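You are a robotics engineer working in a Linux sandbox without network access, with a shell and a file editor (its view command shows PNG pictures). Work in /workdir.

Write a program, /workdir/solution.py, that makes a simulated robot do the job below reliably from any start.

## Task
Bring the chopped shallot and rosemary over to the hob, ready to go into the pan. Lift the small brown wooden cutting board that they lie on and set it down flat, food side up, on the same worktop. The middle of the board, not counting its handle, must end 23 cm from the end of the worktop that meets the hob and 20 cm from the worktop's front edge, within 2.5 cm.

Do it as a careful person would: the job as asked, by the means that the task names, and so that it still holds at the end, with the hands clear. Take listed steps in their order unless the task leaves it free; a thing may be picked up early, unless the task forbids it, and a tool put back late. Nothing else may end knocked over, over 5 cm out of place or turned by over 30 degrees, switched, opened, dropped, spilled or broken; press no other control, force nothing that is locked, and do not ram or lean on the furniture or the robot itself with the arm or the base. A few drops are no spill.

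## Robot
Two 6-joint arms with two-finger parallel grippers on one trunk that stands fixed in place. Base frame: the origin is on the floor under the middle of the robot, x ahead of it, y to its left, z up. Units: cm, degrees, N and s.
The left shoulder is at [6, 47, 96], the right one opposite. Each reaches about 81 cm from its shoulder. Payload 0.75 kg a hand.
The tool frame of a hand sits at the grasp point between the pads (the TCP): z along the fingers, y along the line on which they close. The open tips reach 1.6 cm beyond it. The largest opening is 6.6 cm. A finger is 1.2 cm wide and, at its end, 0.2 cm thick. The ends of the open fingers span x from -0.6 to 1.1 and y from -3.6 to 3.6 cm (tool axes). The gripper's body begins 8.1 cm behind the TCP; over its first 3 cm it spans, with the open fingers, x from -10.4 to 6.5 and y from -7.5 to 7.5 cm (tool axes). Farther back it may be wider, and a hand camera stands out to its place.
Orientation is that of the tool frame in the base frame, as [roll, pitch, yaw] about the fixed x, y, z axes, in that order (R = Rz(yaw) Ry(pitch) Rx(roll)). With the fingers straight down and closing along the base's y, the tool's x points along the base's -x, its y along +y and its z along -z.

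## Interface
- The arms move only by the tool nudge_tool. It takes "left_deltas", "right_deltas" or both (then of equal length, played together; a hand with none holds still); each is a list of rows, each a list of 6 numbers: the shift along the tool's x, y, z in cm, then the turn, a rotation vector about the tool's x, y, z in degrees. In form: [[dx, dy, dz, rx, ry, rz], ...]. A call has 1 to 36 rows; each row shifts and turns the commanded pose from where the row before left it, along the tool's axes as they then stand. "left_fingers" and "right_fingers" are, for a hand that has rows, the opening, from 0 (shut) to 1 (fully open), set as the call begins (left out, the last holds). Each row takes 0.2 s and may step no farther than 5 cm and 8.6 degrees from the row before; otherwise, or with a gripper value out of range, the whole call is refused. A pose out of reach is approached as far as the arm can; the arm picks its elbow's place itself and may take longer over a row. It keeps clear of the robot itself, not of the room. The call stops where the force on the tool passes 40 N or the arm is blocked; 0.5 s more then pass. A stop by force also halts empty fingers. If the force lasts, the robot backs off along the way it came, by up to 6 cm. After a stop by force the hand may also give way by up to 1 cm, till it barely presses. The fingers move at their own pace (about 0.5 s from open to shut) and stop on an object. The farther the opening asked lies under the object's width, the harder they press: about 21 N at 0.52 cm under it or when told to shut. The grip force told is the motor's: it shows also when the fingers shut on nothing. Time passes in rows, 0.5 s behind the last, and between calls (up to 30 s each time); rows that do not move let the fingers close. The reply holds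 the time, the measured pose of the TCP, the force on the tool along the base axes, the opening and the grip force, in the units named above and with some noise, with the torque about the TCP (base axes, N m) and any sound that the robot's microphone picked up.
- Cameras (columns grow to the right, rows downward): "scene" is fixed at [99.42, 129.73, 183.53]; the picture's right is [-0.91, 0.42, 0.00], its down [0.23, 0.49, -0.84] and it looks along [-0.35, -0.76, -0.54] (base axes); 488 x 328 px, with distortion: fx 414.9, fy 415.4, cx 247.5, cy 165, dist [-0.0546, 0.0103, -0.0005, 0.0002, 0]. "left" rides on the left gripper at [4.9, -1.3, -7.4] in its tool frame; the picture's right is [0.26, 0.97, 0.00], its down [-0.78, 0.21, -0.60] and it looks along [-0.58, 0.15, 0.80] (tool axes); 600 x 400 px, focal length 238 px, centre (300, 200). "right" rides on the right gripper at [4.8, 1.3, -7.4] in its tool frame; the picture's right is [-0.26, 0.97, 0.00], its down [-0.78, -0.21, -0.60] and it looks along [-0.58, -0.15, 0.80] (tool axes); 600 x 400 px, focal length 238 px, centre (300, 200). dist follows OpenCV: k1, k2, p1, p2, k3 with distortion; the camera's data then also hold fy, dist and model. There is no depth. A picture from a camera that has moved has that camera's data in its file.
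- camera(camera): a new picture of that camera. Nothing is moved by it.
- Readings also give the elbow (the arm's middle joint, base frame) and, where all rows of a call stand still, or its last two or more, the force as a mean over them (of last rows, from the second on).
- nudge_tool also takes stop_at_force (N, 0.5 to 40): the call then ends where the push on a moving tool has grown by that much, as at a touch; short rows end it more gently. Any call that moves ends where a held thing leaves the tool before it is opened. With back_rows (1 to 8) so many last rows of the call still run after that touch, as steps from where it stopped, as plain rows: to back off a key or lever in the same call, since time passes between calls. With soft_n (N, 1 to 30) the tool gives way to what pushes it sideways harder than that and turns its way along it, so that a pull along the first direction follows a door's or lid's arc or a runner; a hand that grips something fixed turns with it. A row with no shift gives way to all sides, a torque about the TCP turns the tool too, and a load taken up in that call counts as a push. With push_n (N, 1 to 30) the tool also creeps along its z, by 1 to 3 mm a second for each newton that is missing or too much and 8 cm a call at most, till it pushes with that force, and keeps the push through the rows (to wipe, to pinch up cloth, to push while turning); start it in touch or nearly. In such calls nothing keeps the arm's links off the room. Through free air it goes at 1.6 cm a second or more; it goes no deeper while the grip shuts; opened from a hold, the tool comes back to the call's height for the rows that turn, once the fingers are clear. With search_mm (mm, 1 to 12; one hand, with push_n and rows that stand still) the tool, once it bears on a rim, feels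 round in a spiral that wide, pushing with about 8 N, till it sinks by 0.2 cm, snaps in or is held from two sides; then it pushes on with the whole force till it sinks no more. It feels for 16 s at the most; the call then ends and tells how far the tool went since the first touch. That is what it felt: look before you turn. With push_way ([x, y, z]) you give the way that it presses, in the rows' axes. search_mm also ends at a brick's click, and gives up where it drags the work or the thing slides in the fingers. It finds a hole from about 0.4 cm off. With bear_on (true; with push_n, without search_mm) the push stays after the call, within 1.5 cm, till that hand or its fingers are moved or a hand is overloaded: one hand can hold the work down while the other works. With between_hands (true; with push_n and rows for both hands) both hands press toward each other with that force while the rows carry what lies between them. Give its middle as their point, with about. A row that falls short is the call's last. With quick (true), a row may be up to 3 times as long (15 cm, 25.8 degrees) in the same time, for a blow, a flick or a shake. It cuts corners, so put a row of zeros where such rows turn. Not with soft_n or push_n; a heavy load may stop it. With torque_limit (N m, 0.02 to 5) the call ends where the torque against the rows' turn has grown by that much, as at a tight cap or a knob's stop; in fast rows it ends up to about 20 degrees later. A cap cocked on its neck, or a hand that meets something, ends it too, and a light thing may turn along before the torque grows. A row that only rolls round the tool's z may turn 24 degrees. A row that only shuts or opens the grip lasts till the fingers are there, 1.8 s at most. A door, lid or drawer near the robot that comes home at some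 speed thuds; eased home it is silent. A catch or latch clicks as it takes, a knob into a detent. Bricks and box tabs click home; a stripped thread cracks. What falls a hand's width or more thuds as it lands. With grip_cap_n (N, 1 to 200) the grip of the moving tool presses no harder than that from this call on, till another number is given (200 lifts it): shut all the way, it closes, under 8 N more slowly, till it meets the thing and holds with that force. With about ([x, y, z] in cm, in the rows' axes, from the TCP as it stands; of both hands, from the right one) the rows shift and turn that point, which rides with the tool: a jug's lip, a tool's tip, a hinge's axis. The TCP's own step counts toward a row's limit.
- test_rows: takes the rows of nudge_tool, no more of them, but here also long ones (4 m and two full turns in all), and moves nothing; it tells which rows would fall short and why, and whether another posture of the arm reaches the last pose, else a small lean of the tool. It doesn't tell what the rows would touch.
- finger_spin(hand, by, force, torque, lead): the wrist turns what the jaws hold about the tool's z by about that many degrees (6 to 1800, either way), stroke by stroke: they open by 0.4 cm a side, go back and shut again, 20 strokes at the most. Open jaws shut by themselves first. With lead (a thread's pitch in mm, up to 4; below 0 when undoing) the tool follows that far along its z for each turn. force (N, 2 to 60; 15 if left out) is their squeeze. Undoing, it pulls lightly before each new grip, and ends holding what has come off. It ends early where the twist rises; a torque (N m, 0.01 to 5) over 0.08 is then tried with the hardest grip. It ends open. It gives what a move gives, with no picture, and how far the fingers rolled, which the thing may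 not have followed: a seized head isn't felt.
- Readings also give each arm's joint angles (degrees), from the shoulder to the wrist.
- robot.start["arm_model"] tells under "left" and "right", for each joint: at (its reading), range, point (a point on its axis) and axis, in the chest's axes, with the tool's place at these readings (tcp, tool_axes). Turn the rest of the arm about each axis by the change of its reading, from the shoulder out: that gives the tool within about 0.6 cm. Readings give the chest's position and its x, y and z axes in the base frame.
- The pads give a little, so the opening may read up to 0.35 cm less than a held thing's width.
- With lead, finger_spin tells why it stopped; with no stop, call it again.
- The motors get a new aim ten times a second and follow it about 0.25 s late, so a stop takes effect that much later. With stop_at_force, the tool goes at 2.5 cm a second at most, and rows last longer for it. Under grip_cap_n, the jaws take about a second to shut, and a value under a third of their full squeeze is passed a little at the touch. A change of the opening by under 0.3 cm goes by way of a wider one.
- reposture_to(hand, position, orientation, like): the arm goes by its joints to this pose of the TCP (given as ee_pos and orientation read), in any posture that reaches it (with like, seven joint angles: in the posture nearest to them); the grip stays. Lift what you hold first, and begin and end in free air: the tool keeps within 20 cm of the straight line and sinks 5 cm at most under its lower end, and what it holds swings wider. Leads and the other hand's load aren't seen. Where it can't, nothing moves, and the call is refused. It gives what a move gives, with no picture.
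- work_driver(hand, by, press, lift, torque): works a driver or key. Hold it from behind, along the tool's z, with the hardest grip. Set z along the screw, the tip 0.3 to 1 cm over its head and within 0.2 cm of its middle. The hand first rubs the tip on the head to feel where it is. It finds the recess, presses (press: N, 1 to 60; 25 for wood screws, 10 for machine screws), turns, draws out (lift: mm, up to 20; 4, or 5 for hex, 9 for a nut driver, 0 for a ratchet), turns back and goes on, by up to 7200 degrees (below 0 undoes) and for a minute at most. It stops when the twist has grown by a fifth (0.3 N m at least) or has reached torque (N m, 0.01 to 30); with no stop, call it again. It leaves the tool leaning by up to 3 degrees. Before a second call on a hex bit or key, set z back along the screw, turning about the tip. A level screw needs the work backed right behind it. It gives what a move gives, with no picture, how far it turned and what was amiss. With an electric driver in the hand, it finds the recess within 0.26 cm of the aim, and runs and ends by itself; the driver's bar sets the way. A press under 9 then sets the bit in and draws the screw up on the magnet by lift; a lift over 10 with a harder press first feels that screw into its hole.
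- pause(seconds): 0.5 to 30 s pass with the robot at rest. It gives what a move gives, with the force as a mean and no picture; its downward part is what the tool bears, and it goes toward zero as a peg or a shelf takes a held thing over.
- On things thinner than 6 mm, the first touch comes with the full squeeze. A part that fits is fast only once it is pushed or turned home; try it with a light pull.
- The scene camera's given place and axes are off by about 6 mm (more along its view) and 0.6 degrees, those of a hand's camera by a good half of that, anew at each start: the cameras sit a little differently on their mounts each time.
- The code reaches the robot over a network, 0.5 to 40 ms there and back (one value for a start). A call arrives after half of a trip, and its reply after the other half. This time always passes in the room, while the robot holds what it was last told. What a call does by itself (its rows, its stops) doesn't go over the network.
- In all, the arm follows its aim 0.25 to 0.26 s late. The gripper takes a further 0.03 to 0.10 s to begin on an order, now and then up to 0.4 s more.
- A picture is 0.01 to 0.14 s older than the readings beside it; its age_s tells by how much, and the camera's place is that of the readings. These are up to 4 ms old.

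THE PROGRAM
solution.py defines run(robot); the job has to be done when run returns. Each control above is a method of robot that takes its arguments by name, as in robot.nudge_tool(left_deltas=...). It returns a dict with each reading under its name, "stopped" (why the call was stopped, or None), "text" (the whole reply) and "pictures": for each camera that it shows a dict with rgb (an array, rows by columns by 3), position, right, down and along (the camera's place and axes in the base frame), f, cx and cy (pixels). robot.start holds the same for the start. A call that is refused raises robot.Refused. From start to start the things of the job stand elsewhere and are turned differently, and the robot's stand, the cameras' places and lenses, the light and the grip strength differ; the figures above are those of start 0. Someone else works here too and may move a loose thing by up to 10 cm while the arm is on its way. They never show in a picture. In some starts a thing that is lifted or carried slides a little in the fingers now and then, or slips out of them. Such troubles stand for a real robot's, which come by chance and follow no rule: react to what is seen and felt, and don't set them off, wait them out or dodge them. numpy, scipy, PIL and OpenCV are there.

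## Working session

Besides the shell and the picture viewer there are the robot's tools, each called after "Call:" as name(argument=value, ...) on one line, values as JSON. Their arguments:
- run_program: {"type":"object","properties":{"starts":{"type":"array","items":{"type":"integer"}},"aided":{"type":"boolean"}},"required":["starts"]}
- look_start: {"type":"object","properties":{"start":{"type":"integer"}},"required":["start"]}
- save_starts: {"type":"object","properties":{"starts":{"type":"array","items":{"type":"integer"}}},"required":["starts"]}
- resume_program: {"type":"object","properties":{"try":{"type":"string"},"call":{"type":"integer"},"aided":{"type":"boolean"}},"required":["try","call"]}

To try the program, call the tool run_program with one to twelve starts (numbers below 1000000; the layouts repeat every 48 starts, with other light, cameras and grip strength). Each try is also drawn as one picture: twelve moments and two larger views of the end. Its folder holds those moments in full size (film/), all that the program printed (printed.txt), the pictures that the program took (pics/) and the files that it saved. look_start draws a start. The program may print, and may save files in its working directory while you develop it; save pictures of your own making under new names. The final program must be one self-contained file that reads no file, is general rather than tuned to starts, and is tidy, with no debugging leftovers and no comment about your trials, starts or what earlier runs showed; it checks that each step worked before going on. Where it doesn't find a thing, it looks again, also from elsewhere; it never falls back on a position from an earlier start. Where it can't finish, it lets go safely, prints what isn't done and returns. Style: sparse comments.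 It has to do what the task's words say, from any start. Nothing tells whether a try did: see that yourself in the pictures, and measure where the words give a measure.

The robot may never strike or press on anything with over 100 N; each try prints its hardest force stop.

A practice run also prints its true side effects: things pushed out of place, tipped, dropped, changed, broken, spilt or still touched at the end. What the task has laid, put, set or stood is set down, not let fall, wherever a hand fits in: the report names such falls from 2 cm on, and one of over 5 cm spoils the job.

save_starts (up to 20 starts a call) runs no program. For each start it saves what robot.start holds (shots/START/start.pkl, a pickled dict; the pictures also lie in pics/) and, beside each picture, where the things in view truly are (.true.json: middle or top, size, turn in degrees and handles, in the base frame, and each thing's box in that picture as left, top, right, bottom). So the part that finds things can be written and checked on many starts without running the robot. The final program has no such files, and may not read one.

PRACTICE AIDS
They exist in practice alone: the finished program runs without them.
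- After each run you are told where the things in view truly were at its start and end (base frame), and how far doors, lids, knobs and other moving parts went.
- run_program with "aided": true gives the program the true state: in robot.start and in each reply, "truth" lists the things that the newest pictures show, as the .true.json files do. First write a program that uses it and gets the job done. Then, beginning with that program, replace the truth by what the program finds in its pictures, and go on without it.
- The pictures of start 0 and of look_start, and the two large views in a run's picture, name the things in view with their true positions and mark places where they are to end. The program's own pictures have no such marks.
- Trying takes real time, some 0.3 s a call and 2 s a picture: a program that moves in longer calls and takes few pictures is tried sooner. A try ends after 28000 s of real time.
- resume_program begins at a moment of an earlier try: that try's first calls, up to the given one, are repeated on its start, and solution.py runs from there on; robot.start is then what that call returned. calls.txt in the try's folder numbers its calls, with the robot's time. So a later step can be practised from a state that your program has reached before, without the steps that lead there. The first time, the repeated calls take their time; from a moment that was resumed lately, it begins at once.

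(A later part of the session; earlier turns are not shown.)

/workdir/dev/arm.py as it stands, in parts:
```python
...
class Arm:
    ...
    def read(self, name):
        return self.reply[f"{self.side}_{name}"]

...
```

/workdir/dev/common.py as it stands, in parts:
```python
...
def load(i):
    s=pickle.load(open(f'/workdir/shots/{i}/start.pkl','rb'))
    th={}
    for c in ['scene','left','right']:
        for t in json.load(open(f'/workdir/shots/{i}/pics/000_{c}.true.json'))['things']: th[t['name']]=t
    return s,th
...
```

Call:
run_program(starts=[1,6,15,17,23,34,42,45], aided=true)

```text
start 1: the program ran to its end; ended at 58 s after 54 calls; force stops 0; side effects: none; picture: runs/018_start1/film.png
truly, at the start (base frame, cm): small cutting board middle [40.9, -8.4, 92.2], turned 0.0 degrees; stove-side worktop top [46.0, -48.0, 91.4], turned -90.0 degrees; trivet middle [61.0, 57.0, 92.3], turned -90.0 degrees; roast potato piece middle [34.7, -79.3, 93.6], turned -90.0 degrees; roast potato piece middle [37.4, -79.7, 93.3], turned -91.0 degrees; roast potato piece middle [30.5, -80.5, 93.4], turned -84.0 degrees; roast potato piece middle [36.2, -80.4, 94.2], turned -81.0 degrees; roast potato piece middle [32.2, -80.9, 93.6], turned -33.0 degrees; roast potato piece middle [33.6, -81.4, 93.2], turned -89.0 degrees; roast potato piece middle [42.8, -79.6, 93.2], turned -90.0 degrees; roast potato piece middle [40.3, -81.0, 93.5], turned -89.0 degrees; roast potato piece middle [42.2, -80.9, 93.9], turned -140.0 degrees; roast potato piece middle [31.7, -82.6, 93.4], turned -89.0 degrees; roast potato piece middle [29.4, -83.1, 93.5], turned -90.0 degrees; nylon spatula middle [59.2, 23.2, 91.9], turned -76.0 degrees; roast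 potato piece middle [37.4, -82.8, 93.4], turned -90.0 degrees
truly, at the end (base frame, cm): small cutting board middle [41.3, -43.6, 92.2], turned -31.0 degrees; stove-side worktop top [46.0, -48.0, 91.4], turned -90.0 degrees; trivet middle [61.0, 57.0, 92.3], turned -90.0 degrees; roast potato piece middle [34.7, -79.3, 93.6], turned -90.0 degrees; roast potato piece middle [30.5, -80.5, 93.4], turned -84.0 degrees; roast potato piece middle [32.2, -80.9, 93.6], turned -33.0 degrees; roast potato piece middle [36.2, -80.4, 94.2], turned -81.0 degrees; roast potato piece middle [37.4, -79.7, 93.3], turned -91.0 degrees; roast potato piece middle [33.6, -81.4, 93.2], turned -89.0 degrees; roast potato piece middle [29.4, -83.1, 93.5], turned -90.0 degrees; roast potato piece middle [31.7, -82.6, 93.4], turned -89.0 degrees; roast potato piece middle [42.8, -79.6, 93.2], turned -90.0 degrees; roast potato piece middle [40.3, -81.0, 93.5], turned -89.0 degrees; roast potato piece middle [42.2, -80.9, 93.9], turned -140.0 degrees; roast potato piece middle [37.4, -82.8, 93.4], turned -90.0 degrees; roast potato piece middle [33.5, -84.0, 93.6], turned -90.0 degrees
truly, parts that move: cutlery drawer slides from 0 (shut) to 420 (open) mm: 0 at the start, 0 to 0 on the way, 0 at the end
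The board lies by the hob, 0.9 cm from the asked place.

start 6: the program ran to its end; ended at 182 s after 145 calls; force stops 1, the hardest at 40 N; side effects: small cutting board was let fall 3 cm into its place; picture: runs/018_start6/film.png
truly, at the start (base frame, cm): small cutting board middle [62.0, 20.5, 92.2], turned 0.0 degrees; stove-side worktop top [66.0, -18.0, 91.4], turned -90.0 degrees
truly, at the end (base frame, cm): small cutting board middle [61.0, -16.3, 92.2], turned -28.0 degrees; stove-side worktop top [66.0, -18.0, 91.4], turned -90.0 degrees; roast potato piece middle [50.5, -50.5, 93.4], turned -84.0 degrees; roast potato piece middle [52.2, -50.9, 93.6], turned -33.0 degrees; roast potato piece middle [49.4, -53.1, 93.5], turned -90.0 degrees; roast potato piece middle [54.7, -49.3, 93.6], turned -90.0 degrees; roast potato piece middle [51.7, -52.6, 93.4], turned -89.0 degrees; roast potato piece middle [53.6, -51.4, 93.2], turned -89.0 degrees; roast potato piece middle [56.2, -50.5, 94.2], turned -81.0 degrees; roast potato piece middle [57.4, -49.7, 93.3], turned -91.0 degrees; roast potato piece middle [51.0, -55.2, 93.2], turned -90.0 degrees; roast potato piece middle [55.8, -51.4, 93.2], turned -90.0 degrees; roast potato piece middle [53.5, -54.0, 93.6], turned -90.0 degrees; roast potato piece middle [53.1, -55.6, 93.5], turned -64.0 degrees; roast potato piece middle [57.3, -52.8, 93.4], turned -90.0 degrees; roast potato piece middle [56.4, -55.0, 95.2], turned -87.0 degrees
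truly, parts that move: baking top drawer slides from 0 (shut) to 420 (open) mm: 0 at the start, 0 to 0 on the way, 0 at the end; cutlery drawer slides from 0 (shut) to 420 (open) mm: 0 at the start, 0 to 0 on the way, 0 at the end
Looking again: the right arm was stopped (stopped in row 8 (right hand): the force on the tool passed its limit at 40 N (the readings are from after the stop); the commanded pose is now the measured one).
Looking again: the right arm was stopped (stopped in row 4 (right hand): the held thing left the tool; the commanded pose is now the measured one).
Looking again: the right arm was stopped (stopped in row 4 (right hand): the held thing left the tool; the commanded pose is now the measured one).
The board lies by the hob, 2.1 cm from the asked place.

start 15: the program ran to its end; ended at 211 s after 176 calls; force stops 2, the hardest at 40 N; side effects: none; picture: runs/018_start15/film.png
truly, at the start (base frame, cm): small cutting board middle [49.3, 6.5, 92.2], turned 0.0 degrees; stove-side worktop top [51.0, -33.0, 91.4], turned -90.0 degrees; trivet middle [66.0, 72.0, 92.3], turned -90.0 degrees; nylon spatula middle [64.2, 38.2, 91.9], turned -76.0 degrees; cutlery drawer middle [52.3, -29.2, 77.5], slid to 0.0 (shut 0.0, open 42.0)
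truly, at the end (base frame, cm): small cutting board middle [45.5, -30.7, 92.2], turned -18.0 degrees; stove-side worktop top [51.0, -33.0, 91.4], turned -90.0 degrees; nylon spatula middle [64.2, 38.2, 91.9], turned -76.0 degrees; roast potato piece middle [35.5, -65.5, 93.4], turned -84.0 degrees; roast potato piece middle [39.7, -64.3, 93.6], turned -90.0 degrees; roast potato piece middle [37.2, -65.9, 93.6], turned -33.0 degrees; roast potato piece middle [41.2, -65.4, 94.2], turned -81.0 degrees; roast potato piece middle [42.4, -64.7, 93.3], turned -91.0 degrees; roast potato piece middle [38.6, -66.4, 93.2], turned -89.0 degrees; roast potato piece middle [34.4, -68.1, 93.5], turned -90.0 degrees; roast potato piece middle [36.7, -67.6, 93.4], turned -89.0 degrees
truly, parts that move: cutlery drawer slides from 0 (shut) to 420 (open) mm: 0 at the start, 0 to 0 on the way, 0 at the end
Looking again: the right arm was stopped (stopped in row 4 (right hand): the force on the tool passed its limit at 40 N (the readings are from after the stop); the commanded pose is now the measured one).
Looking again: the right arm was stopped (stopped in row 1 (right hand): the force on the tool passed its limit at 40 N (the readings are from after the stop); the commanded pose is now the measured one).
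Looking again: the right arm was stopped (stopped in row 10 (right hand): the held thing left the tool; the commanded pose is now the measured one).
The board lies by the hob, 0.7 cm from the asked place.

start 17: the program ran to its end; ended at 113 s after 96 calls; force stops 1, the hardest at 40 N; side effects: none; picture: runs/018_start17/film.png
truly, at the start (base frame, cm): small cutting board middle [42.4, 13.9, 92.2], turned 0.0 degrees; stove-side worktop top [51.0, -3.0, 91.4], turned -90.0 degrees; roast potato piece middle [35.5, -35.5, 93.4], turned -84.0 degrees; roast potato piece middle [37.2, -35.9, 93.6], turned -33.0 degrees; roast potato piece middle [38.6, -36.4, 93.2], turned -89.0 degrees; roast potato piece middle [34.4, -38.1, 93.5], turned -90.0 degrees; roast potato piece middle [36.7, -37.6, 93.4], turned -89.0 degrees; roast potato piece middle [38.5, -39.0, 93.6], turned -90.0 degrees; roast potato piece middle [47.8, -34.6, 93.2], turned -90.0 degrees; roast potato piece middle [36.0, -40.2, 93.2], turned -90.0 degrees; roast potato piece middle [47.2, -35.9, 93.9], turned -140.0 degrees; roast potato piece middle [38.1, -40.6, 93.5], turned -64.0 degrees; roast potato piece middle [49.7, -35.8, 93.3], turned -88.0 degrees; cutlery drawer middle [52.3, 0.8, 77.5], slid to 0.0 (shut 0.0, open 42.0); roast potato piece middle [37.8, -42.3, 93.1], turned -90.0 degrees; roast potato piece middle [50.9, -36.8, 93.7], turned -94.0 degrees
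truly, at the end (base frame, cm): small cutting board middle [45.6, -1.7, 92.2], turned -5.0 degrees; stove-side worktop top [51.0, -3.0, 91.4], turned -90.0 degrees; roast potato piece middle [35.5, -35.5, 93.4], turned -84.0 degrees; roast potato piece middle [37.2, -35.9, 93.6], turned -33.0 degrees; roast potato piece middle [34.4, -38.1, 93.5], turned -90.0 degrees; roast potato piece middle [39.7, -34.3, 93.6], turned -90.0 degrees; roast potato piece middle [36.7, -37.6, 93.4], turned -89.0 degrees; roast potato piece middle [38.6, -36.4, 93.2], turned -89.0 degrees; roast potato piece middle [41.2, -35.5, 94.2], turned -81.0 degrees; roast potato piece middle [42.4, -34.7, 93.3], turned -91.0 degrees; roast potato piece middle [36.0, -40.2, 93.2], turned -90.0 degrees; roast potato piece middle [40.8, -36.4, 93.2], turned -90.0 degrees; roast potato piece middle [38.5, -39.0, 93.6], turned -90.0 degrees; roast potato piece middle [38.1, -40.6, 93.5], turned -64.0 degrees; roast potato piece middle [41.4, -40.0, 95.2], turned -87.0 degrees; roast potato piece middle [42.3, -37.8, 93.4], turned -90.0 degrees
truly, parts that move: cutlery drawer slides from 0 (shut) to 420 (open) mm: 0 at the start, 0 to 0 on the way, 0 at the end
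Looking again: the left arm was stopped (stopped in row 1 (left hand): the force on the tool passed its limit at 40 N (the readings are from after the stop); the commanded pose is now the measured one).
Looking again: the left arm was stopped (stopped in row 7 (left hand): the held thing left the tool; the commanded pose is now the measured one).
The board lies by the hob, 1.4 cm from the asked place.

start 23: the program ran to its end; ended at 108 s after 95 calls; force stops 0; side effects: none; picture: runs/018_start23/film.png
truly, at the start (base frame, cm): small cutting board middle [29.7, 16.5, 92.2], turned 0.0 degrees; stove-side worktop top [51.0, -23.0, 91.4], turned -90.0 degrees; cutlery drawer middle [52.3, -19.1, 77.5], slid to 0.0 (shut 0.0, open 42.0); roast potato piece middle [39.7, -54.3, 93.6], turned -90.0 degrees; roast potato piece middle [35.5, -55.5, 93.4], turned -84.0 degrees; roast potato piece middle [37.2, -55.9, 93.6], turned -33.0 degrees; roast potato piece middle [38.6, -56.4, 93.2], turned -89.0 degrees
truly, at the end (base frame, cm): small cutting board middle [46.0, -18.9, 92.2], turned -31.0 degrees; stove-side worktop top [51.0, -23.0, 91.4], turned -90.0 degrees; roast potato piece middle [35.5, -55.5, 93.4], turned -84.0 degrees; roast potato piece middle [39.7, -54.3, 93.6], turned -90.0 degrees; roast potato piece middle [37.2, -55.9, 93.6], turned -33.0 degrees; roast potato piece middle [41.2, -55.4, 94.2], turned -81.0 degrees; roast potato piece middle [42.4, -54.7, 93.3], turned -91.0 degrees; roast potato piece middle [38.6, -56.4, 93.2], turned -89.0 degrees; nylon spatula middle [64.2, 48.2, 91.9], turned -76.0 degrees; roast potato piece middle [34.4, -58.1, 93.5], turned -90.0 degrees; roast potato piece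 middle [36.7, -57.6, 93.4], turned -89.0 degrees; roast potato piece middle [40.8, -56.4, 93.2], turned -90.0 degrees; roast potato piece middle [38.5, -59.0, 93.6], turned -90.0 degrees; roast potato piece middle [45.3, -56.0, 93.5], turned -89.0 degrees; roast potato piece middle [42.4, -57.8, 93.4], turned -90.0 degrees; roast potato piece middle [47.8, -54.6, 93.2], turned -90.0 degrees
truly, parts that move: cutlery drawer slides from 0 (shut) to 420 (open) mm: 0 at the start, 0 to 0 on the way, 0 at the end; baking top drawer slides from 0 (shut) to 420 (open) mm: 0 at the start, 0 to 0 on the way, 0 at the end
The board lies by the hob, 0.8 cm from the asked place.

start 34: the program ran to its end; ended at 139 s after 115 calls; force stops 0; side effects: none; picture: runs/018_start34/film.png
truly, at the start (base frame, cm): small cutting board middle [55.1, 12.6, 92.2], turned 0.0 degrees; stove-side worktop top [51.0, -13.0, 91.4], turned -90.0 degrees; roast potato piece middle [35.5, -45.5, 93.4], turned -84.0 degrees; roast potato piece middle [39.7, -44.3, 93.6], turned -90.0 degrees; cutlery drawer middle [52.3, -9.1, 77.5], slid to 0.0 (shut 0.0, open 42.0); roast potato piece middle [37.2, -45.9, 93.6], turned -33.0 degrees; roast potato piece middle [42.4, -44.7, 93.3], turned -91.0 degrees; roast potato piece middle [41.2, -45.4, 94.2], turned -81.0 degrees; roast potato piece middle [38.6, -46.4, 93.2], turned -89.0 degrees; roast potato piece middle [34.4, -48.1, 93.5], turned -90.0 degrees; roast potato piece middle [36.7, -47.6, 93.4], turned -89.0 degrees; roast potato piece middle [47.8, -44.6, 93.2], turned -90.0 degrees; roast potato piece middle [45.3, -46.0, 93.5], turned -89.0 degrees; roast potato piece middle [38.5, -49.0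, 93.6], turned -90.0 degrees; roast potato piece middle [42.4, -47.8, 93.4], turned -90.0 degrees; roast potato piece middle [47.2, -45.9, 93.9], turned -140.0 degrees
truly, at the end (base frame, cm): small cutting board middle [45.3, -10.8, 92.2], turned -17.0 degrees; stove-side worktop top [51.0, -13.0, 91.4], turned -90.0 degrees; roast potato piece middle [35.5, -45.5, 93.4], turned -84.0 degrees; roast potato piece middle [37.2, -45.9, 93.6], turned -33.0 degrees; roast potato piece middle [39.7, -44.3, 93.6], turned -90.0 degrees; roast potato piece middle [34.4, -48.1, 93.5], turned -90.0 degrees; roast potato piece middle [41.2, -45.4, 94.2], turned -81.0 degrees; roast potato piece middle [36.7, -47.6, 93.4], turned -89.0 degrees; roast potato piece middle [38.6, -46.4, 93.2], turned -89.0 degrees; roast potato piece middle [42.4, -44.7, 93.3], turned -91.0 degrees; roast potato piece middle [40.8, -46.4, 93.2], turned -90.0 degrees; roast potato piece middle [38.5, -49.0, 93.6], turned -90.0 degrees; roast potato piece middle [36.0, -50.2, 93.2], turned -90.0 degrees; roast potato piece middle [42.4, -47.8, 93.4], turned -90.0 degrees; roast potato piece middle [38.1, -50.6, 93.5], turned -64.0 degrees; roast potato piece middle [41.4, -50.0, 95.2], turned -87.0 degrees
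truly, parts that move: cutlery drawer slides from 0 (shut) to 420 (open) mm: 0 at the start, 0 to 0 on the way, 0 at the end; baking top drawer slides from 0 (shut) to 420 (open) mm: 0 at the start, 0 to 0 on the way, 0 at the end
Looking again: the left arm was stopped (stopped in row 8 (left hand): the held thing left the tool; the commanded pose is now the measured one).
The board lies by the hob, 0.7 cm from the asked place.

start 42: the program ran to its end; ended at 61 s after 49 calls; force stops 0; side effects: none; picture: runs/018_start42/film.png
truly, at the start (base frame, cm): small cutting board middle [45.7, 33.0, 92.2], turned 0.0 degrees; stove-side worktop top [51.0, 7.0, 91.4], turned -90.0 degrees; roast potato piece middle [35.5, -25.5, 93.4], turned -84.0 degrees; roast potato piece middle [39.7, -24.3, 93.6], turned -90.0 degrees; roast potato piece middle [37.2, -25.9, 93.6], turned -33.0 degrees; roast potato piece middle [41.2, -25.4, 94.2], turned -81.0 degrees; roast potato piece middle [42.4, -24.7, 93.3], turned -91.0 degrees; roast potato piece middle [34.4, -28.1, 93.5], turned -90.0 degrees; roast potato piece middle [36.7, -27.6, 93.4], turned -89.0 degrees; roast potato piece middle [38.5, -29.0, 93.6], turned -90.0 degrees; roast potato piece middle [36.0, -30.2, 93.2], turned -90.0 degrees; roast potato piece middle [42.4, -27.8, 93.4], turned -90.0 degrees; roast potato piece middle [45.3, -26.0, 93.5], turned -89.0 degrees; roast potato piece middle [47.8, -24.6, 93.2], turned -90.0 degrees; roast potato piece middle [47.2, -25.9, 93.9], turned -140.0 degrees; roast potato piece middle [38.1, -30.6, 93.5], turned -64.0 degrees
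truly, at the end (base frame, cm): small cutting board middle [45.5, 7.2, 92.2], turned 12.0 degrees; stove-side worktop top [51.0, 7.0, 91.4], turned -90.0 degrees; roast potato piece middle [35.5, -25.5, 93.4], turned -84.0 degrees; roast potato piece middle [34.4, -28.1, 93.5], turned -90.0 degrees; roast potato piece middle [37.2, -25.9, 93.6], turned -33.0 degrees; roast potato piece middle [36.7, -27.6, 93.4], turned -89.0 degrees; roast potato piece middle [39.7, -24.3, 93.6], turned -90.0 degrees; roast potato piece middle [36.0, -30.2, 93.2], turned -90.0 degrees; roast potato piece middle [38.6, -26.4, 93.2], turned -89.0 degrees; roast potato piece middle [41.2, -25.4, 94.2], turned -81.0 degrees; roast potato piece middle [38.5, -29.0, 93.6], turned -90.0 degrees; roast potato piece middle [38.1, -30.6, 93.5], turned -64.0 degrees; roast potato piece middle [35.0, -33.8, 93.5], turned -90.0 degrees; roast potato piece middle [40.8, -26.4, 93.2], turned -90.0 degrees; roast potato piece middle [41.4, -30.0, 95.2], turned -87.0 degrees; roast potato piece middle [42.4, -24.7, 93.3], turned -91.0 degrees
truly, parts that move: cutlery drawer slides from 0 (shut) to 420 (open) mm: 0 at the start, 0 to 0 on the way, 0 at the end
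The board lies by the hob, 1.4 cm from the asked place.

start 45: the program ran to its end; ended at 71 s after 64 calls; force stops 0; side effects: none; picture: runs/018_start45/film.png
truly, at the start (base frame, cm): small cutting board middle [62.0, 26.8, 92.2], turned 0.0 degrees; stove-side worktop top [61.0, -13.0, 91.4], turned -90.0 degrees; roast potato piece middle [49.7, -44.3, 93.6], turned -90.0 degrees
truly, at the end (base frame, cm): small cutting board middle [55.8, -9.4, 92.2], turned -21.0 degrees; stove-side worktop top [61.0, -13.0, 91.4], turned -90.0 degrees; roast potato piece middle [45.5, -45.5, 93.4], turned -84.0 degrees; roast potato piece middle [47.2, -45.9, 93.6], turned -33.0 degrees; roast potato piece middle [44.4, -48.1, 93.5], turned -90.0 degrees; roast potato piece middle [49.7, -44.3, 93.6], turned -90.0 degrees; roast potato piece middle [46.7, -47.6, 93.4], turned -89.0 degrees; roast potato piece middle [48.6, -46.4, 93.2], turned -89.0 degrees; roast potato piece middle [51.2, -45.5, 94.2], turned -81.0 degrees; roast potato piece middle [52.4, -44.7, 93.3], turned -91.0 degrees; roast potato piece middle [46.0, -50.2, 93.2], turned -90.0 degrees; roast potato piece middle [50.8, -46.4, 93.2], turned -90.0 degrees; roast potato piece middle [48.5, -49.0, 93.6], turned -90.0 degrees; roast potato piece middle [48.1, -50.6, 93.5], turned -64.0 degrees; roast potato piece middle [51.4, -50.0, 95.2], turned -87.0 degrees; roast potato piece middle [52.3, -47.8, 93.4], turned -90.0 degrees
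truly, parts that move: cutlery drawer slides from 0 (shut) to 420 (open) mm: 0 at the start, 0 to 0 on the way, 0 at the end; baking top drawer slides from 0 (shut) to 420 (open) mm: 0 at the start, 0 to 0 on the way, 0 at the end
The board lies by the hob, 1.6 cm from the asked place.
```

```bash
cd /workdir/dev && cat > sm.py <<'E'
import glob,re,sys,numpy as np
from common import load
for d in sorted(sum([glob.glob(f'../runs/{a}*') for a in sys.argv[1:]],[]),key=lambda d:int(d.split('start')[1])):
    i=int(d.split('start')[1]);w=load(i%48)[1]['stove-side worktop']['top'];L=open(d+'/log.txt').read().split('\n');out=[];last=None;F=0;fz=0
    for n,l in enumerate(L):
        m=re.search(r' g (\S+) (\S+) T(\[.*?\]) y(\S+) f(\S+) t(\S+)',l)
        if m:
            last=m;F=max(F,float(m[2]));fz=max(fz,int(re.search(r'F \[(.*?)\]',l)[1].split()[2]))
            if 'grasp/fingers' in l: out.append('|'+l.split()[1].upper())
            if 'hover' in l: out.append(m[5]+'/'+m[6])
            if 'let_go/fingers' in L[n+1]: out.append('rel'+m[6])
        if 'measure_miss' in l and '>' in l: out.append('miss'+str(np.round(np.fromstring(l.split('[')[1].strip(']'),sep=' ')[:2],1)))
    t=''
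    if last: c=eval(last[3]);a=np.radians(float(last[4]));t='err(%.1f %.1f)'%(c[0]+5.5*np.cos(a)-w[0]+1,c[1]+5.5*np.sin(a)-w[1]-1)
    print(i,'F%.0f fz%d'%(F,fz),t,*out[:45])
E
python sm.py 018
```

```text
1 F33 fz16 err(1.0 0.6) |R 2.2/4.2 1.0/3.3 2.5/3.6 3.3/3.5 0.0/3.4 1.3/3.3 1.8/2.3 2.9/4.1 3.8/4.8 rel0.0 miss[-0.8 -0.4]
6 F28 fz17 err(0.9 -1.9) |L 2.1/5.2 2.0/3.7 2.6/4.2 2.3/3.5 2.2/3.2 2.2/3.4 1.8/2.7 rel0.0 miss[-1.1  1.3] |R 3.8/5.0 -0.1/0.8 rel0.0 miss[-1.7  1.6] |R miss[-1.1  1.6] |R 0.0/0.0 miss[-1.   1.8]
15 F32 fz18 err(0.7 -0.4) |R 3.9/6.3 4.1/6.3 -0.2/1.0 rel0.0 |R 2.1/4.3 2.0/4.3 0.1/2.4 1.9/3.3 3.4/4.7 3.0/4.7 2.8/4.7 2.1/3.7 0.1/1.5 1.8/2.2 2.3/3.2 rel0.0 miss[ 0.  -4.2] |R rel0.0 miss[-1.3 -4.5] |R miss[-1.4 -4.5] |R 2.1/3.5 1.8/3.7 rel0.0 miss[-0.7  0.3]
17 F34 fz15 err(1.1 -0.2) |L |L 2.0/4.8 1.6/3.3 1.8/3.1 0.0/0.0 |L 2.1/4.6 1.7/3.3 3.1/3.5 2.5/3.0 rel0.0 miss[-1.4 -0.3]
23 F34 fz14 err(0.7 0.3) |L 2.3/4.9 1.9/5.0 2.2/4.3 2.1/3.8 2.1/3.6 2.0/3.7 rel0.0 miss[0.1 1.7] |R 3.4/6.6 2.3/4.8 3.6/4.9 4.8/5.5 4.4/5.0 rel0.0 miss[-0.8 -0.1]
34 F28 fz16 err(0.6 -0.4) |L 3.6/6.0 0.0/0.0 |L 3.5/5.6 3.1/5.1 2.4/3.7 1.9/3.1 2.0/3.5 rel0.0 miss[0.6 1.6] |R 1.7/4.5 2.0/4.0 rel0.0 miss[-0.7  0.3]
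42 F34 fz14 err(0.9 0.3) |L 2.1/4.6 1.6/3.6 1.9/3.5 1.6/3.4 rel0.0 miss[-1.2 -0.7]
45 F34 fz12 err(0.9 0.6) |L 3.7/7.1 3.1/4.4 2.8/3.3 4.3/5.1 4.7/6.4 3.1/4.0 2.2/2.8 1.8/3.3 1.9/3.2 1.6/2.4 1.3/2.3 rel0.0 miss[-1.3 -0.9]
```

```bash
cd /workdir/dev && cat vis.py
```

```text
import cv2
import numpy as np
from numpy.linalg import inv as inverse, norm
from scipy import ndimage
from scipy.spatial.transform import Rotation

# Board frame: origin on the top face in the middle of the blade, x away from the handle.
THICKNESS = 1.7
FAR_END, SHOULDER, NECK, HANDLE_END = 14.0, -12.7, -14.9, -25.0
HALF_WIDTH, HALF_HANDLE = 10.0, 2.2
HALF_OUTLINE = [(HANDLE_END, -HALF_HANDLE), (NECK, -HALF_HANDLE),
                (SHOULDER, -HALF_WIDTH), (FAR_END, -HALF_WIDTH)]
OUTLINE = np.array(HALF_OUTLINE + [(x, -y) for x, y in HALF_OUTLINE[::-1]])
CORNERS = np.column_stack([OUTLINE, np.zeros(len(OUTLINE))])
RESTING = (3, 3, 1.5, 0.5, 0.5, 5)

# Worktop frame: origin where the front edge meets the hob, x inward, y away from the hob.
WORKTOP, SLAB, SEAM = 91.4, 2.3, 0.4
BOARD_TOP = WORKTOP + THICKNESS
GOAL = np.array([20.0, 23.0, THICKNESS])
GOOD_MISS, ALLOWED_MISS = 1.6, 2.2

# Tool frame: the outline of one open finger as the hand's camera sees it.
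FINGER = np.array([(-2.5, 4.0, -4.55), (-0.25, 3.36, 1.64), (0.8, 3.38, 1.65), (1.48, 5.77, -2.55)])
FINGERTIPS = np.array([0.8, 0.0, 1.65])
CAMERA_CHIN = np.array([(1.65, -1.5, -0.6), (1.65, 1.5, -0.6)])

# The fingertips pinch the handle's sides at the neck. As the hand flattens from the grasp slope
# to the carry slope, the handle's end comes up under the palm, which then holds the board level.
PINCH, GRASP_SLOPE, CARRY_SLOPE = -15.3, 36.0, 13.0
CARRY_HEIGHT, NOSE_UP = 2.9, 1.5
UP = np.array([0.0, 0.0, 1.0])


class Trouble(Exception):
    pass


def pose(position=(0, 0, 0), roll=0.0, pitch=0.0, yaw=0.0):
    result = np.eye(4)
    result[:3, :3] = Rotation.from_euler("xyz", [roll, pitch, yaw], degrees=True).as_matrix()
    result[:3, 3] = position
    return result


def angles(frame):
    return Rotation.from_matrix(frame[:3, :3]).as_euler("xyz", degrees=True)


def apply(frame, points):
    return np.asarray(points, float) @ frame[:3, :3].T + frame[:3, 3]


def unit(vectors):
    return vectors / np.maximum(norm(vectors, axis=-1, keepdims=True), 1e-9)


def ramp(values, low, high):
    return np.clip((values - low) / (high - low), 0, 1)


def turned(frame, rotation, about=None):
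    about = frame[:3, 3] if about is None else about
    result = pose(about + rotation @ (frame[:3, 3] - about))
    result[:3, :3] = rotation @ frame[:3, :3]
    return result


def levelling(frame):
    """The rotation that makes this frame level."""
    return pose(yaw=angles(frame)[2])[:3, :3] @ frame[:3, :3].T


def turn_between(start, end):
    return Rotation.from_matrix(start[:3, :3].T @ end[:3, :3]).as_rotvec(degrees=True)


def distance(start, end):
    return norm(end[:3, 3] - start[:3, 3])


def blend(start, end, part):
    result = pose(start[:3, 3] + part * (end[:3, 3] - start[:3, 3]))
    result[:3, :3] = start[:3, :3] @ Rotation.from_rotvec(part * turn_between(start, end), degrees=True).as_matrix()
    return result


def hand(position, slope):
    """The hand pointing along x and slope degrees down, with its fingers closing level."""
    return pose(position, pitch=90 + slope)


def at_neck(slope, height=0.0, back=0.0):
    """The hand in the board's frame, with the fingertips that far over the board's underside."""
    return hand((PINCH - back, 0, height - THICKNESS), slope)


class View:
    """A white-balanced picture with the geometry of its camera."""

    def __init__(self, name, picture):
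        self.name = name
        self.pose = pose(picture["position"])
        axes = np.column_stack([picture["right"], picture["down"], picture["along"]])
        self.pose[:3, :3] = Rotation.from_matrix(axes).as_matrix()
        self.focal = np.array([picture["f"], picture.get("fy", picture["f"])])
        self.centre = np.array([picture["cx"], picture["cy"]]) - 0.5
        self.dist = picture.get("dist", np.zeros(5))
        rgb = np.asarray(picture["rgb"], np.float32)
        self.clear = np.ones(rgb.shape[:2], np.float32)
        if name != "scene":
            self.mask_fingers()
        self.rgb = rgb / self.colour_cast(rgb)
        red, green, blue = np.moveaxis(cv2.GaussianBlur(self.rgb, (0, 0), 0.7), 2, 0)
        level = (red + green + blue) / 3 + 10
        self.warmth = red - blue
        hue = (green - blue) / np.maximum(self.warmth, 8)
        self.wood = ramp(self.warmth / level, 0.1, 0.42) * ramp(hue, 0.1, 0.36) * ramp(hue, 0.85, 0.6)
        self.purple = ramp((np.minimum(red, blue) - green) / level, 0.02, 0.12) * ramp(level, 50, 80)
        self.pale = (level - 10) * ramp(self.warmth / level, 0.45, 0.15)

    def mask_fingers(self):
        fingers = [[(0, 132), (230, 122), (232, 160), (100, 400), (0, 400)],
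                   [(358, 190), (376, 158), (600, 265), (600, 400), (388, 400)]]
        cv2.fillPoly(self.clear, [np.array(finger) for finger in fingers], 0)
        if self.name == "right":
            self.clear = self.clear[:, ::-1].copy()

    def mask_board(self, board):
        for depth in (0, THICKNESS):
            outline = self.project(apply(board, CORNERS - depth * UP)).astype(np.int32)
            cv2.fillPoly(self.clear, [outline], 0)
            cv2.polylines(self.clear, [outline], True, 0, 7)

    def colour_cast(self, rgb):
        pixels = cv2.blur(rgb, (5, 5))[self.clear > 0][::7]
        level = pixels.mean(axis=1, keepdims=True)
        tints = (pixels / np.maximum(level, 1))[(level[:, 0] > 40) & (level[:, 0] < 220)]
        cast = np.ones(3, np.float32)
        for reach in (0.16, 0.1):
            near = np.abs(tints - cast).max(axis=1) < reach
            if near.sum() > 200:
                cast = np.median(tints[near], axis=0)
        return cast

    def project(self, points):
        local = apply(inverse(self.pose), points)
        depth = np.maximum(local[..., 2], 0.5)
        x, y = np.clip(local[..., 0] / depth, -2, 2), np.clip(local[..., 1] / depth, -2, 2)
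        k1, k2, p1, p2, k3 = self.dist
        r2 = x * x + y * y
        gain = 1 + r2 * (k1 + r2 * (k2 + r2 * k3))
        bent = np.stack([x * gain + 2 * p1 * x * y + p2 * (r2 + 2 * x * x),
                         y * gain + p1 * (r2 + 2 * y * y) + 2 * p2 * x * y], axis=-1)
        return bent * self.focal + self.centre

    @staticmethod
    def sample(image, pixels):
        return ndimage.map_coordinates(image, [pixels[..., 1], pixels[..., 0]], order=1, mode="constant")

    def plan(self, image, xs, ys, height):
        """The image as seen from above on a level plane, indexed [x, y]."""
        x, y = np.meshgrid(xs, ys, indexing="ij")
        return self.sample(image, self.project(np.stack([x, y, np.full_like(x, height)], axis=-1)))


def outline_pieces():
    """Short straight pieces of the top face's rim, as points, with their outward normals."""
    points, normals = [], []
    for start, end in zip(CORNERS, np.roll(CORNERS, -1, axis=0)):
        length, way = norm(end - start), unit(end - start)
        count = max(2, round((length - 2) / 1.6))
        for steps in np.linspace(1, length - 1, 6 * count).reshape(count, 6):
            points.append(start + steps[:, None] * way)
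            normals.append(np.cross(way, UP))
    return np.array(points), np.array(normals)


RIM, RIM_NORMALS = outline_pieces()


def falls(view, image, pixels, across, offsets):
    """How much the image falls across each piece of a line, at each offset from it."""
    grid = pixels[:, :, None] + offsets[:, None] * across[:, None, None]
    profile = view.sample(image, grid).mean(axis=1)
    seen = ndimage.minimum_filter1d(view.sample(view.clear, grid).min(axis=1), 9, axis=1) > 0.99
    return -7 * ndimage.gaussian_filter1d(profile, 1.6, axis=1, order=1, mode="nearest") * seen, seen


def match_rim(view, board, reach):
    """Looks for the board's rim within reach (pixels) of where this pose puts it."""
    eye = apply(inverse(board), view.pose[:3, 3])
    side_shows = np.sum((eye - RIM[:, 0]) * RIM_NORMALS, axis=1) > 0
    upper = RIM - 0.1 * UP
    outer = upper - (THICKNESS - 0.2) * side_shows[:, None, None] * UP
    top, edge = view.project(apply(board, upper)), view.project(apply(board, outer))
    along = unit(edge[:, -1] - edge[:, 0])
    across = np.column_stack([-along[:, 1], along[:, 0]])
    offsets = np.arange(-reach - 2, reach + 2.1, 0.5)
    wood, seen = falls(view, view.wood, edge, across, offsets)
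    warmth = sum(falls(view, view.warmth, line, across, offsets)[0] for line in (top, edge)) / 2
    typical = max(np.percentile(view.sample(view.warmth, view.project(apply(board, 0.7 * RIM))), 75), 15)
    strength = np.tanh(0.7 * wood) + 0.6 * np.tanh(0.7 * warmth / typical)
    best = np.argmax((strength * np.exp(-0.3 * (offsets / reach) ** 2))[:, 1:-1], axis=1) + 1
    before, peak, after = (strength[np.arange(len(best)), best + k] for k in (-1, 0, 1))
    shift = offsets[best] + np.clip(0.25 * (after - before) / np.maximum(2 * peak - before - after, 1e-6), -0.5, 0.5)
    face = view.project(apply(board, CORNERS)).astype(np.float32)
    middle = edge.mean(axis=1)
    hidden = side_shows & np.array([cv2.pointPolygonTest(face, tuple(p), True) > 1 for p in middle])
    visible = seen[:, len(offsets) // 2] & ~hidden
    weight = ramp(peak, 0.15, 0.7) * visible
    return outer.mean(axis=1), middle + shift[:, None] * across, across, weight, shift, visible


def fit_board(view, guess, slack, reaches=(8, 5, 3, 2, 2)):
    """Fits the board's pose to its rim. Slack: cm at the neck, then degrees. Gives (pose, share that fits)."""
    slack = np.asarray(slack, float)
    to_neck, from_neck = guess @ pose((NECK, 0, 0)), pose((-NECK, 0, 0))

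    def moved(change):
        return to_neck @ pose(change[:3], *change[3:]) @ from_neck

    change = np.zeros(6)
    for reach in reaches:
        points, found, across, weight, _, _ = match_rim(view, moved(change), reach)

        def misses(change):
            return np.sum((view.project(apply(moved(change), points)) - found) * across, axis=1)

        change = robust_fit(misses, change, weight, slack, reach)
    _, _, _, weight, shift, visible = match_rim(view, moved(change), 3)
    share = np.sum(weight * np.exp(-0.5 * (shift / 1.2) ** 2)) / max(visible.sum(), 0.5 * len(RIM))
    return moved(change), share


def robust_fit(misses, change, weight, slack, reach):
    for scale in reach * np.array([1.0, 0.6, 0.4, 0.3, 0.3]):
        miss = misses(change)
        slopes = np.column_stack([(misses(change + step) - miss) / 0.01 for step in 0.01 * np.eye(len(change))])
        weighted = slopes.T * weight / (1 + (miss / scale) ** 2) ** 1.5 / (0.3 * reach) ** 2
        change = change - np.linalg.solve(weighted @ slopes + np.diag(slack ** -2.0),
                                          weighted @ miss + change / slack ** 2)
    return change


def spot_board(view):
    """Searches the worktop's level for the board's shape with shallot on it."""
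    cell, half = 0.7, 42
    xs, ys = np.arange(-15, 125, cell), np.arange(-100, 100, cell)
    clear = view.plan(view.clear, xs, ys, BOARD_TOP)
    purple = view.plan(view.purple, xs, ys, BOARD_TOP) * clear
    wood = (np.maximum(view.plan(view.wood, xs, ys, BOARD_TOP), purple) - 0.4) * clear
    candidates = []
    for yaw in range(-180, 180, 4):
        corners = OUTLINE @ pose(yaw=yaw)[:2, :2].T / cell + half
        inside = np.zeros((2 * half + 1, 2 * half + 1), np.float32)
        cv2.fillPoly(inside, [np.round(corners[:, ::-1] * 16).astype(np.int32)], 1, shift=4)
        around = cv2.dilate(inside, np.ones((9, 9))) - inside
        shape = cv2.filter2D(wood, -1, inside / inside.sum() - around / around.sum())
        score = shape * ramp(cv2.filter2D(purple, -1, inside / inside.sum()), 0.005, 0.04)
        i, j = np.unravel_index(np.argmax(score), score.shape)
        candidates.append((score[i, j], xs[i], ys[j], yaw))
    leaders = sorted(max(candidates[first:first + 3]) for first in range(0, len(candidates), 3))[-4:]
    fits = [fit_board(view, pose((x, y, BOARD_TOP), yaw=yaw + flip) @ pose((shift, 0, 0)), RESTING)
            for score, x, y, yaw in leaders if score > 0.1 for flip in (0, 180) for shift in (-3, 0, 3)]
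    return max(fits, key=lambda fit: fit[1], default=(None, 0.0))


def fit_from_hand(view, guess):
    """The board as a hand camera sees it, whose true aim is some degrees off the stated one."""
    inner = np.concatenate([RIM[:, 2] - gap * RIM_NORMALS for gap in (0.4, 1.3)])
    outer = np.concatenate([RIM[:, 2] + gap * RIM_NORMALS - 0.8 * UP for gap in (0.8, 2.0)])
    points = np.concatenate([inner, outer])
    signs = np.repeat([1.0, -1.0], len(inner))
    wood = cv2.GaussianBlur((np.maximum(view.wood, view.purple) - 0.5) * view.clear, (0, 0), 1.5)
    seen = inverse(view.pose) @ guess
    local = apply(seen, points)
    spread = np.array([1.5, 1.5, 1.5, 4.5, 4.5, 4.5])
    random = np.random.default_rng(0)
    best = (guess, 0.0)
    for _ in range(3):
        changes = random.normal(size=(1500, 6)) * spread
        for _ in range(8):
            turns = Rotation.from_euler("xyz", changes[:, 3:], degrees=True).as_matrix()
            pixels = view.project(apply(view.pose, local @ turns.transpose(0, 2, 1) + changes[:, None, :3]))
            score = view.sample(wood, pixels) @ signs - 0.3 * np.sum((changes / spread) ** 2, axis=1)
            elite = changes[np.argsort(-score)[:40]]
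            changes = random.multivariate_normal(elite[:15].mean(axis=0), np.cov(elite.T), 400)
        rough = view.pose @ pose(elite[0, :3], *elite[0, 3:]) @ seen
        best = max(best, fit_board(view, rough, (2, 2, 2, 5, 5, 5), reaches=(12, 8, 5, 3, 3, 2)), key=lambda fit: fit[1])
        if best[1] > 0.75:
            break
    return best


def stone_map(view, worktop):
    """How nearly each pixel is as pale as the stone well inside the worktop."""
    pixels = view.project(apply(worktop, np.mgrid[3:36, 2:60, 0:1].reshape(3, -1).T))
    levels = view.sample(view.pale, pixels)[view.sample(view.clear - view.wood, pixels) > 0.8]
    return ramp(view.pale / (np.median(levels) + 1 if len(levels) else np.inf), 0.35, 0.85)


def find_border(view, stone, guess, reach, length):
    """Finds where pale stone begins along a frame's x, on a line along its y. Gives (frame, contrast)."""
    offsets, along = np.arange(-reach - 4, reach + 12, 0.2), np.linspace(-length / 2, length / 2, 50)
    grid = np.stack([*np.meshgrid(offsets, along, indexing="ij"), np.zeros((len(offsets), len(along)))], axis=-1)
    places = np.flatnonzero(np.abs(offsets) < reach)
    best = (guess, 0.0)
    for turn in np.arange(-12, 12.1, 0.5):
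        pixels = view.project(apply(guess @ pose(yaw=turn), grid))
        seen = view.sample(view.clear, pixels) > 0.99
        total, count = np.cumsum(view.sample(stone, pixels) * seen, axis=0), np.cumsum(seen, axis=0)

        def band(low, high):
            return (total[places + high] - total[places + low]) / np.maximum(count[places + high] - count[places + low], 1)

        usable = seen[places - 5] & seen[places + 10]
        rises = np.array([band(0, 4) - band(-4, 0), band(0, 50) - band(-15, 0)])
        rises = (rises * usable).sum(axis=2) / np.maximum(usable.sum(axis=1), 0.4 * len(along))
        contrast = np.sqrt(np.maximum(rises, 0).prod(axis=0))
        if contrast.max() > best[1]:
            best = (guess @ pose(yaw=turn) @ pose((offsets[places[np.argmax(contrast)]] + 0.1, 0, 0)), contrast.max())
    return best


def find_front(view, worktop, reach, length):
    """Moves the worktop's frame onto the front edge; seen from the front, that is the slab's lower edge."""
    drop = SLAB if apply(inverse(worktop), view.pose[:3, 3])[0] < 0 else 0.0
    middle = pose((0, length / 2, -drop))
    border, contrast = find_border(view, stone_map(view, worktop), worktop @ middle, reach, length)
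    return border @ inverse(middle), contrast


def find_corner(view, worktop, reach, length):
    """Moves the worktop's frame to where its front edge meets the dark hob. Gives (frame, contrast)."""
    for within in (reach, 3):
        worktop, front_contrast = find_front(view, worktop, min(within, 9), length)
        middle = worktop @ pose((1 + length / 3, 0, 0), yaw=90)
        end, end_contrast = find_border(view, stone_map(view, worktop), middle, within, length / 1.5)
        end = inverse(worktop) @ end
        worktop = worktop @ pose((0, end[:3, 3] @ end[:3, 0] / end[1, 0] - SEAM, 0))
    return worktop, min(front_contrast, end_contrast)


def find_mount_shift(view, tool):
    """How far the camera sits off its stated place, judged by the open fingers. Gives (shift, contrast)."""
    points, outward = [], []
    for side in (-1, 1):
        corners = apply(tool, FINGER * [1, side, 1])
        for start, end, count in zip(corners, corners[1:], (14, 5, 14)):
            along = side * unit(view.project(end) - view.project(start))
            points += list(np.linspace(start, end, count + 2)[1:-1])
            outward += [(2 * along[1], -2 * along[0])] * count
    light = cv2.GaussianBlur(np.log(view.rgb.max(axis=2) + 15), (0, 0), 1.0)
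    shift = np.zeros(3)
    for step in (0.12, 0.015):
        shifts = shift + step * np.mgrid[-9:10, -9:10, -9:10].reshape(3, -1).T
        pixels = view.project(points - (shifts @ tool[:3, :3].T)[:, None])
        contrast = np.tanh(2 * (view.sample(light, pixels + outward) - view.sample(light, pixels - outward))).mean(axis=1)
        shift = shifts[np.argmax(contrast)]
    return shift, contrast.max()
```

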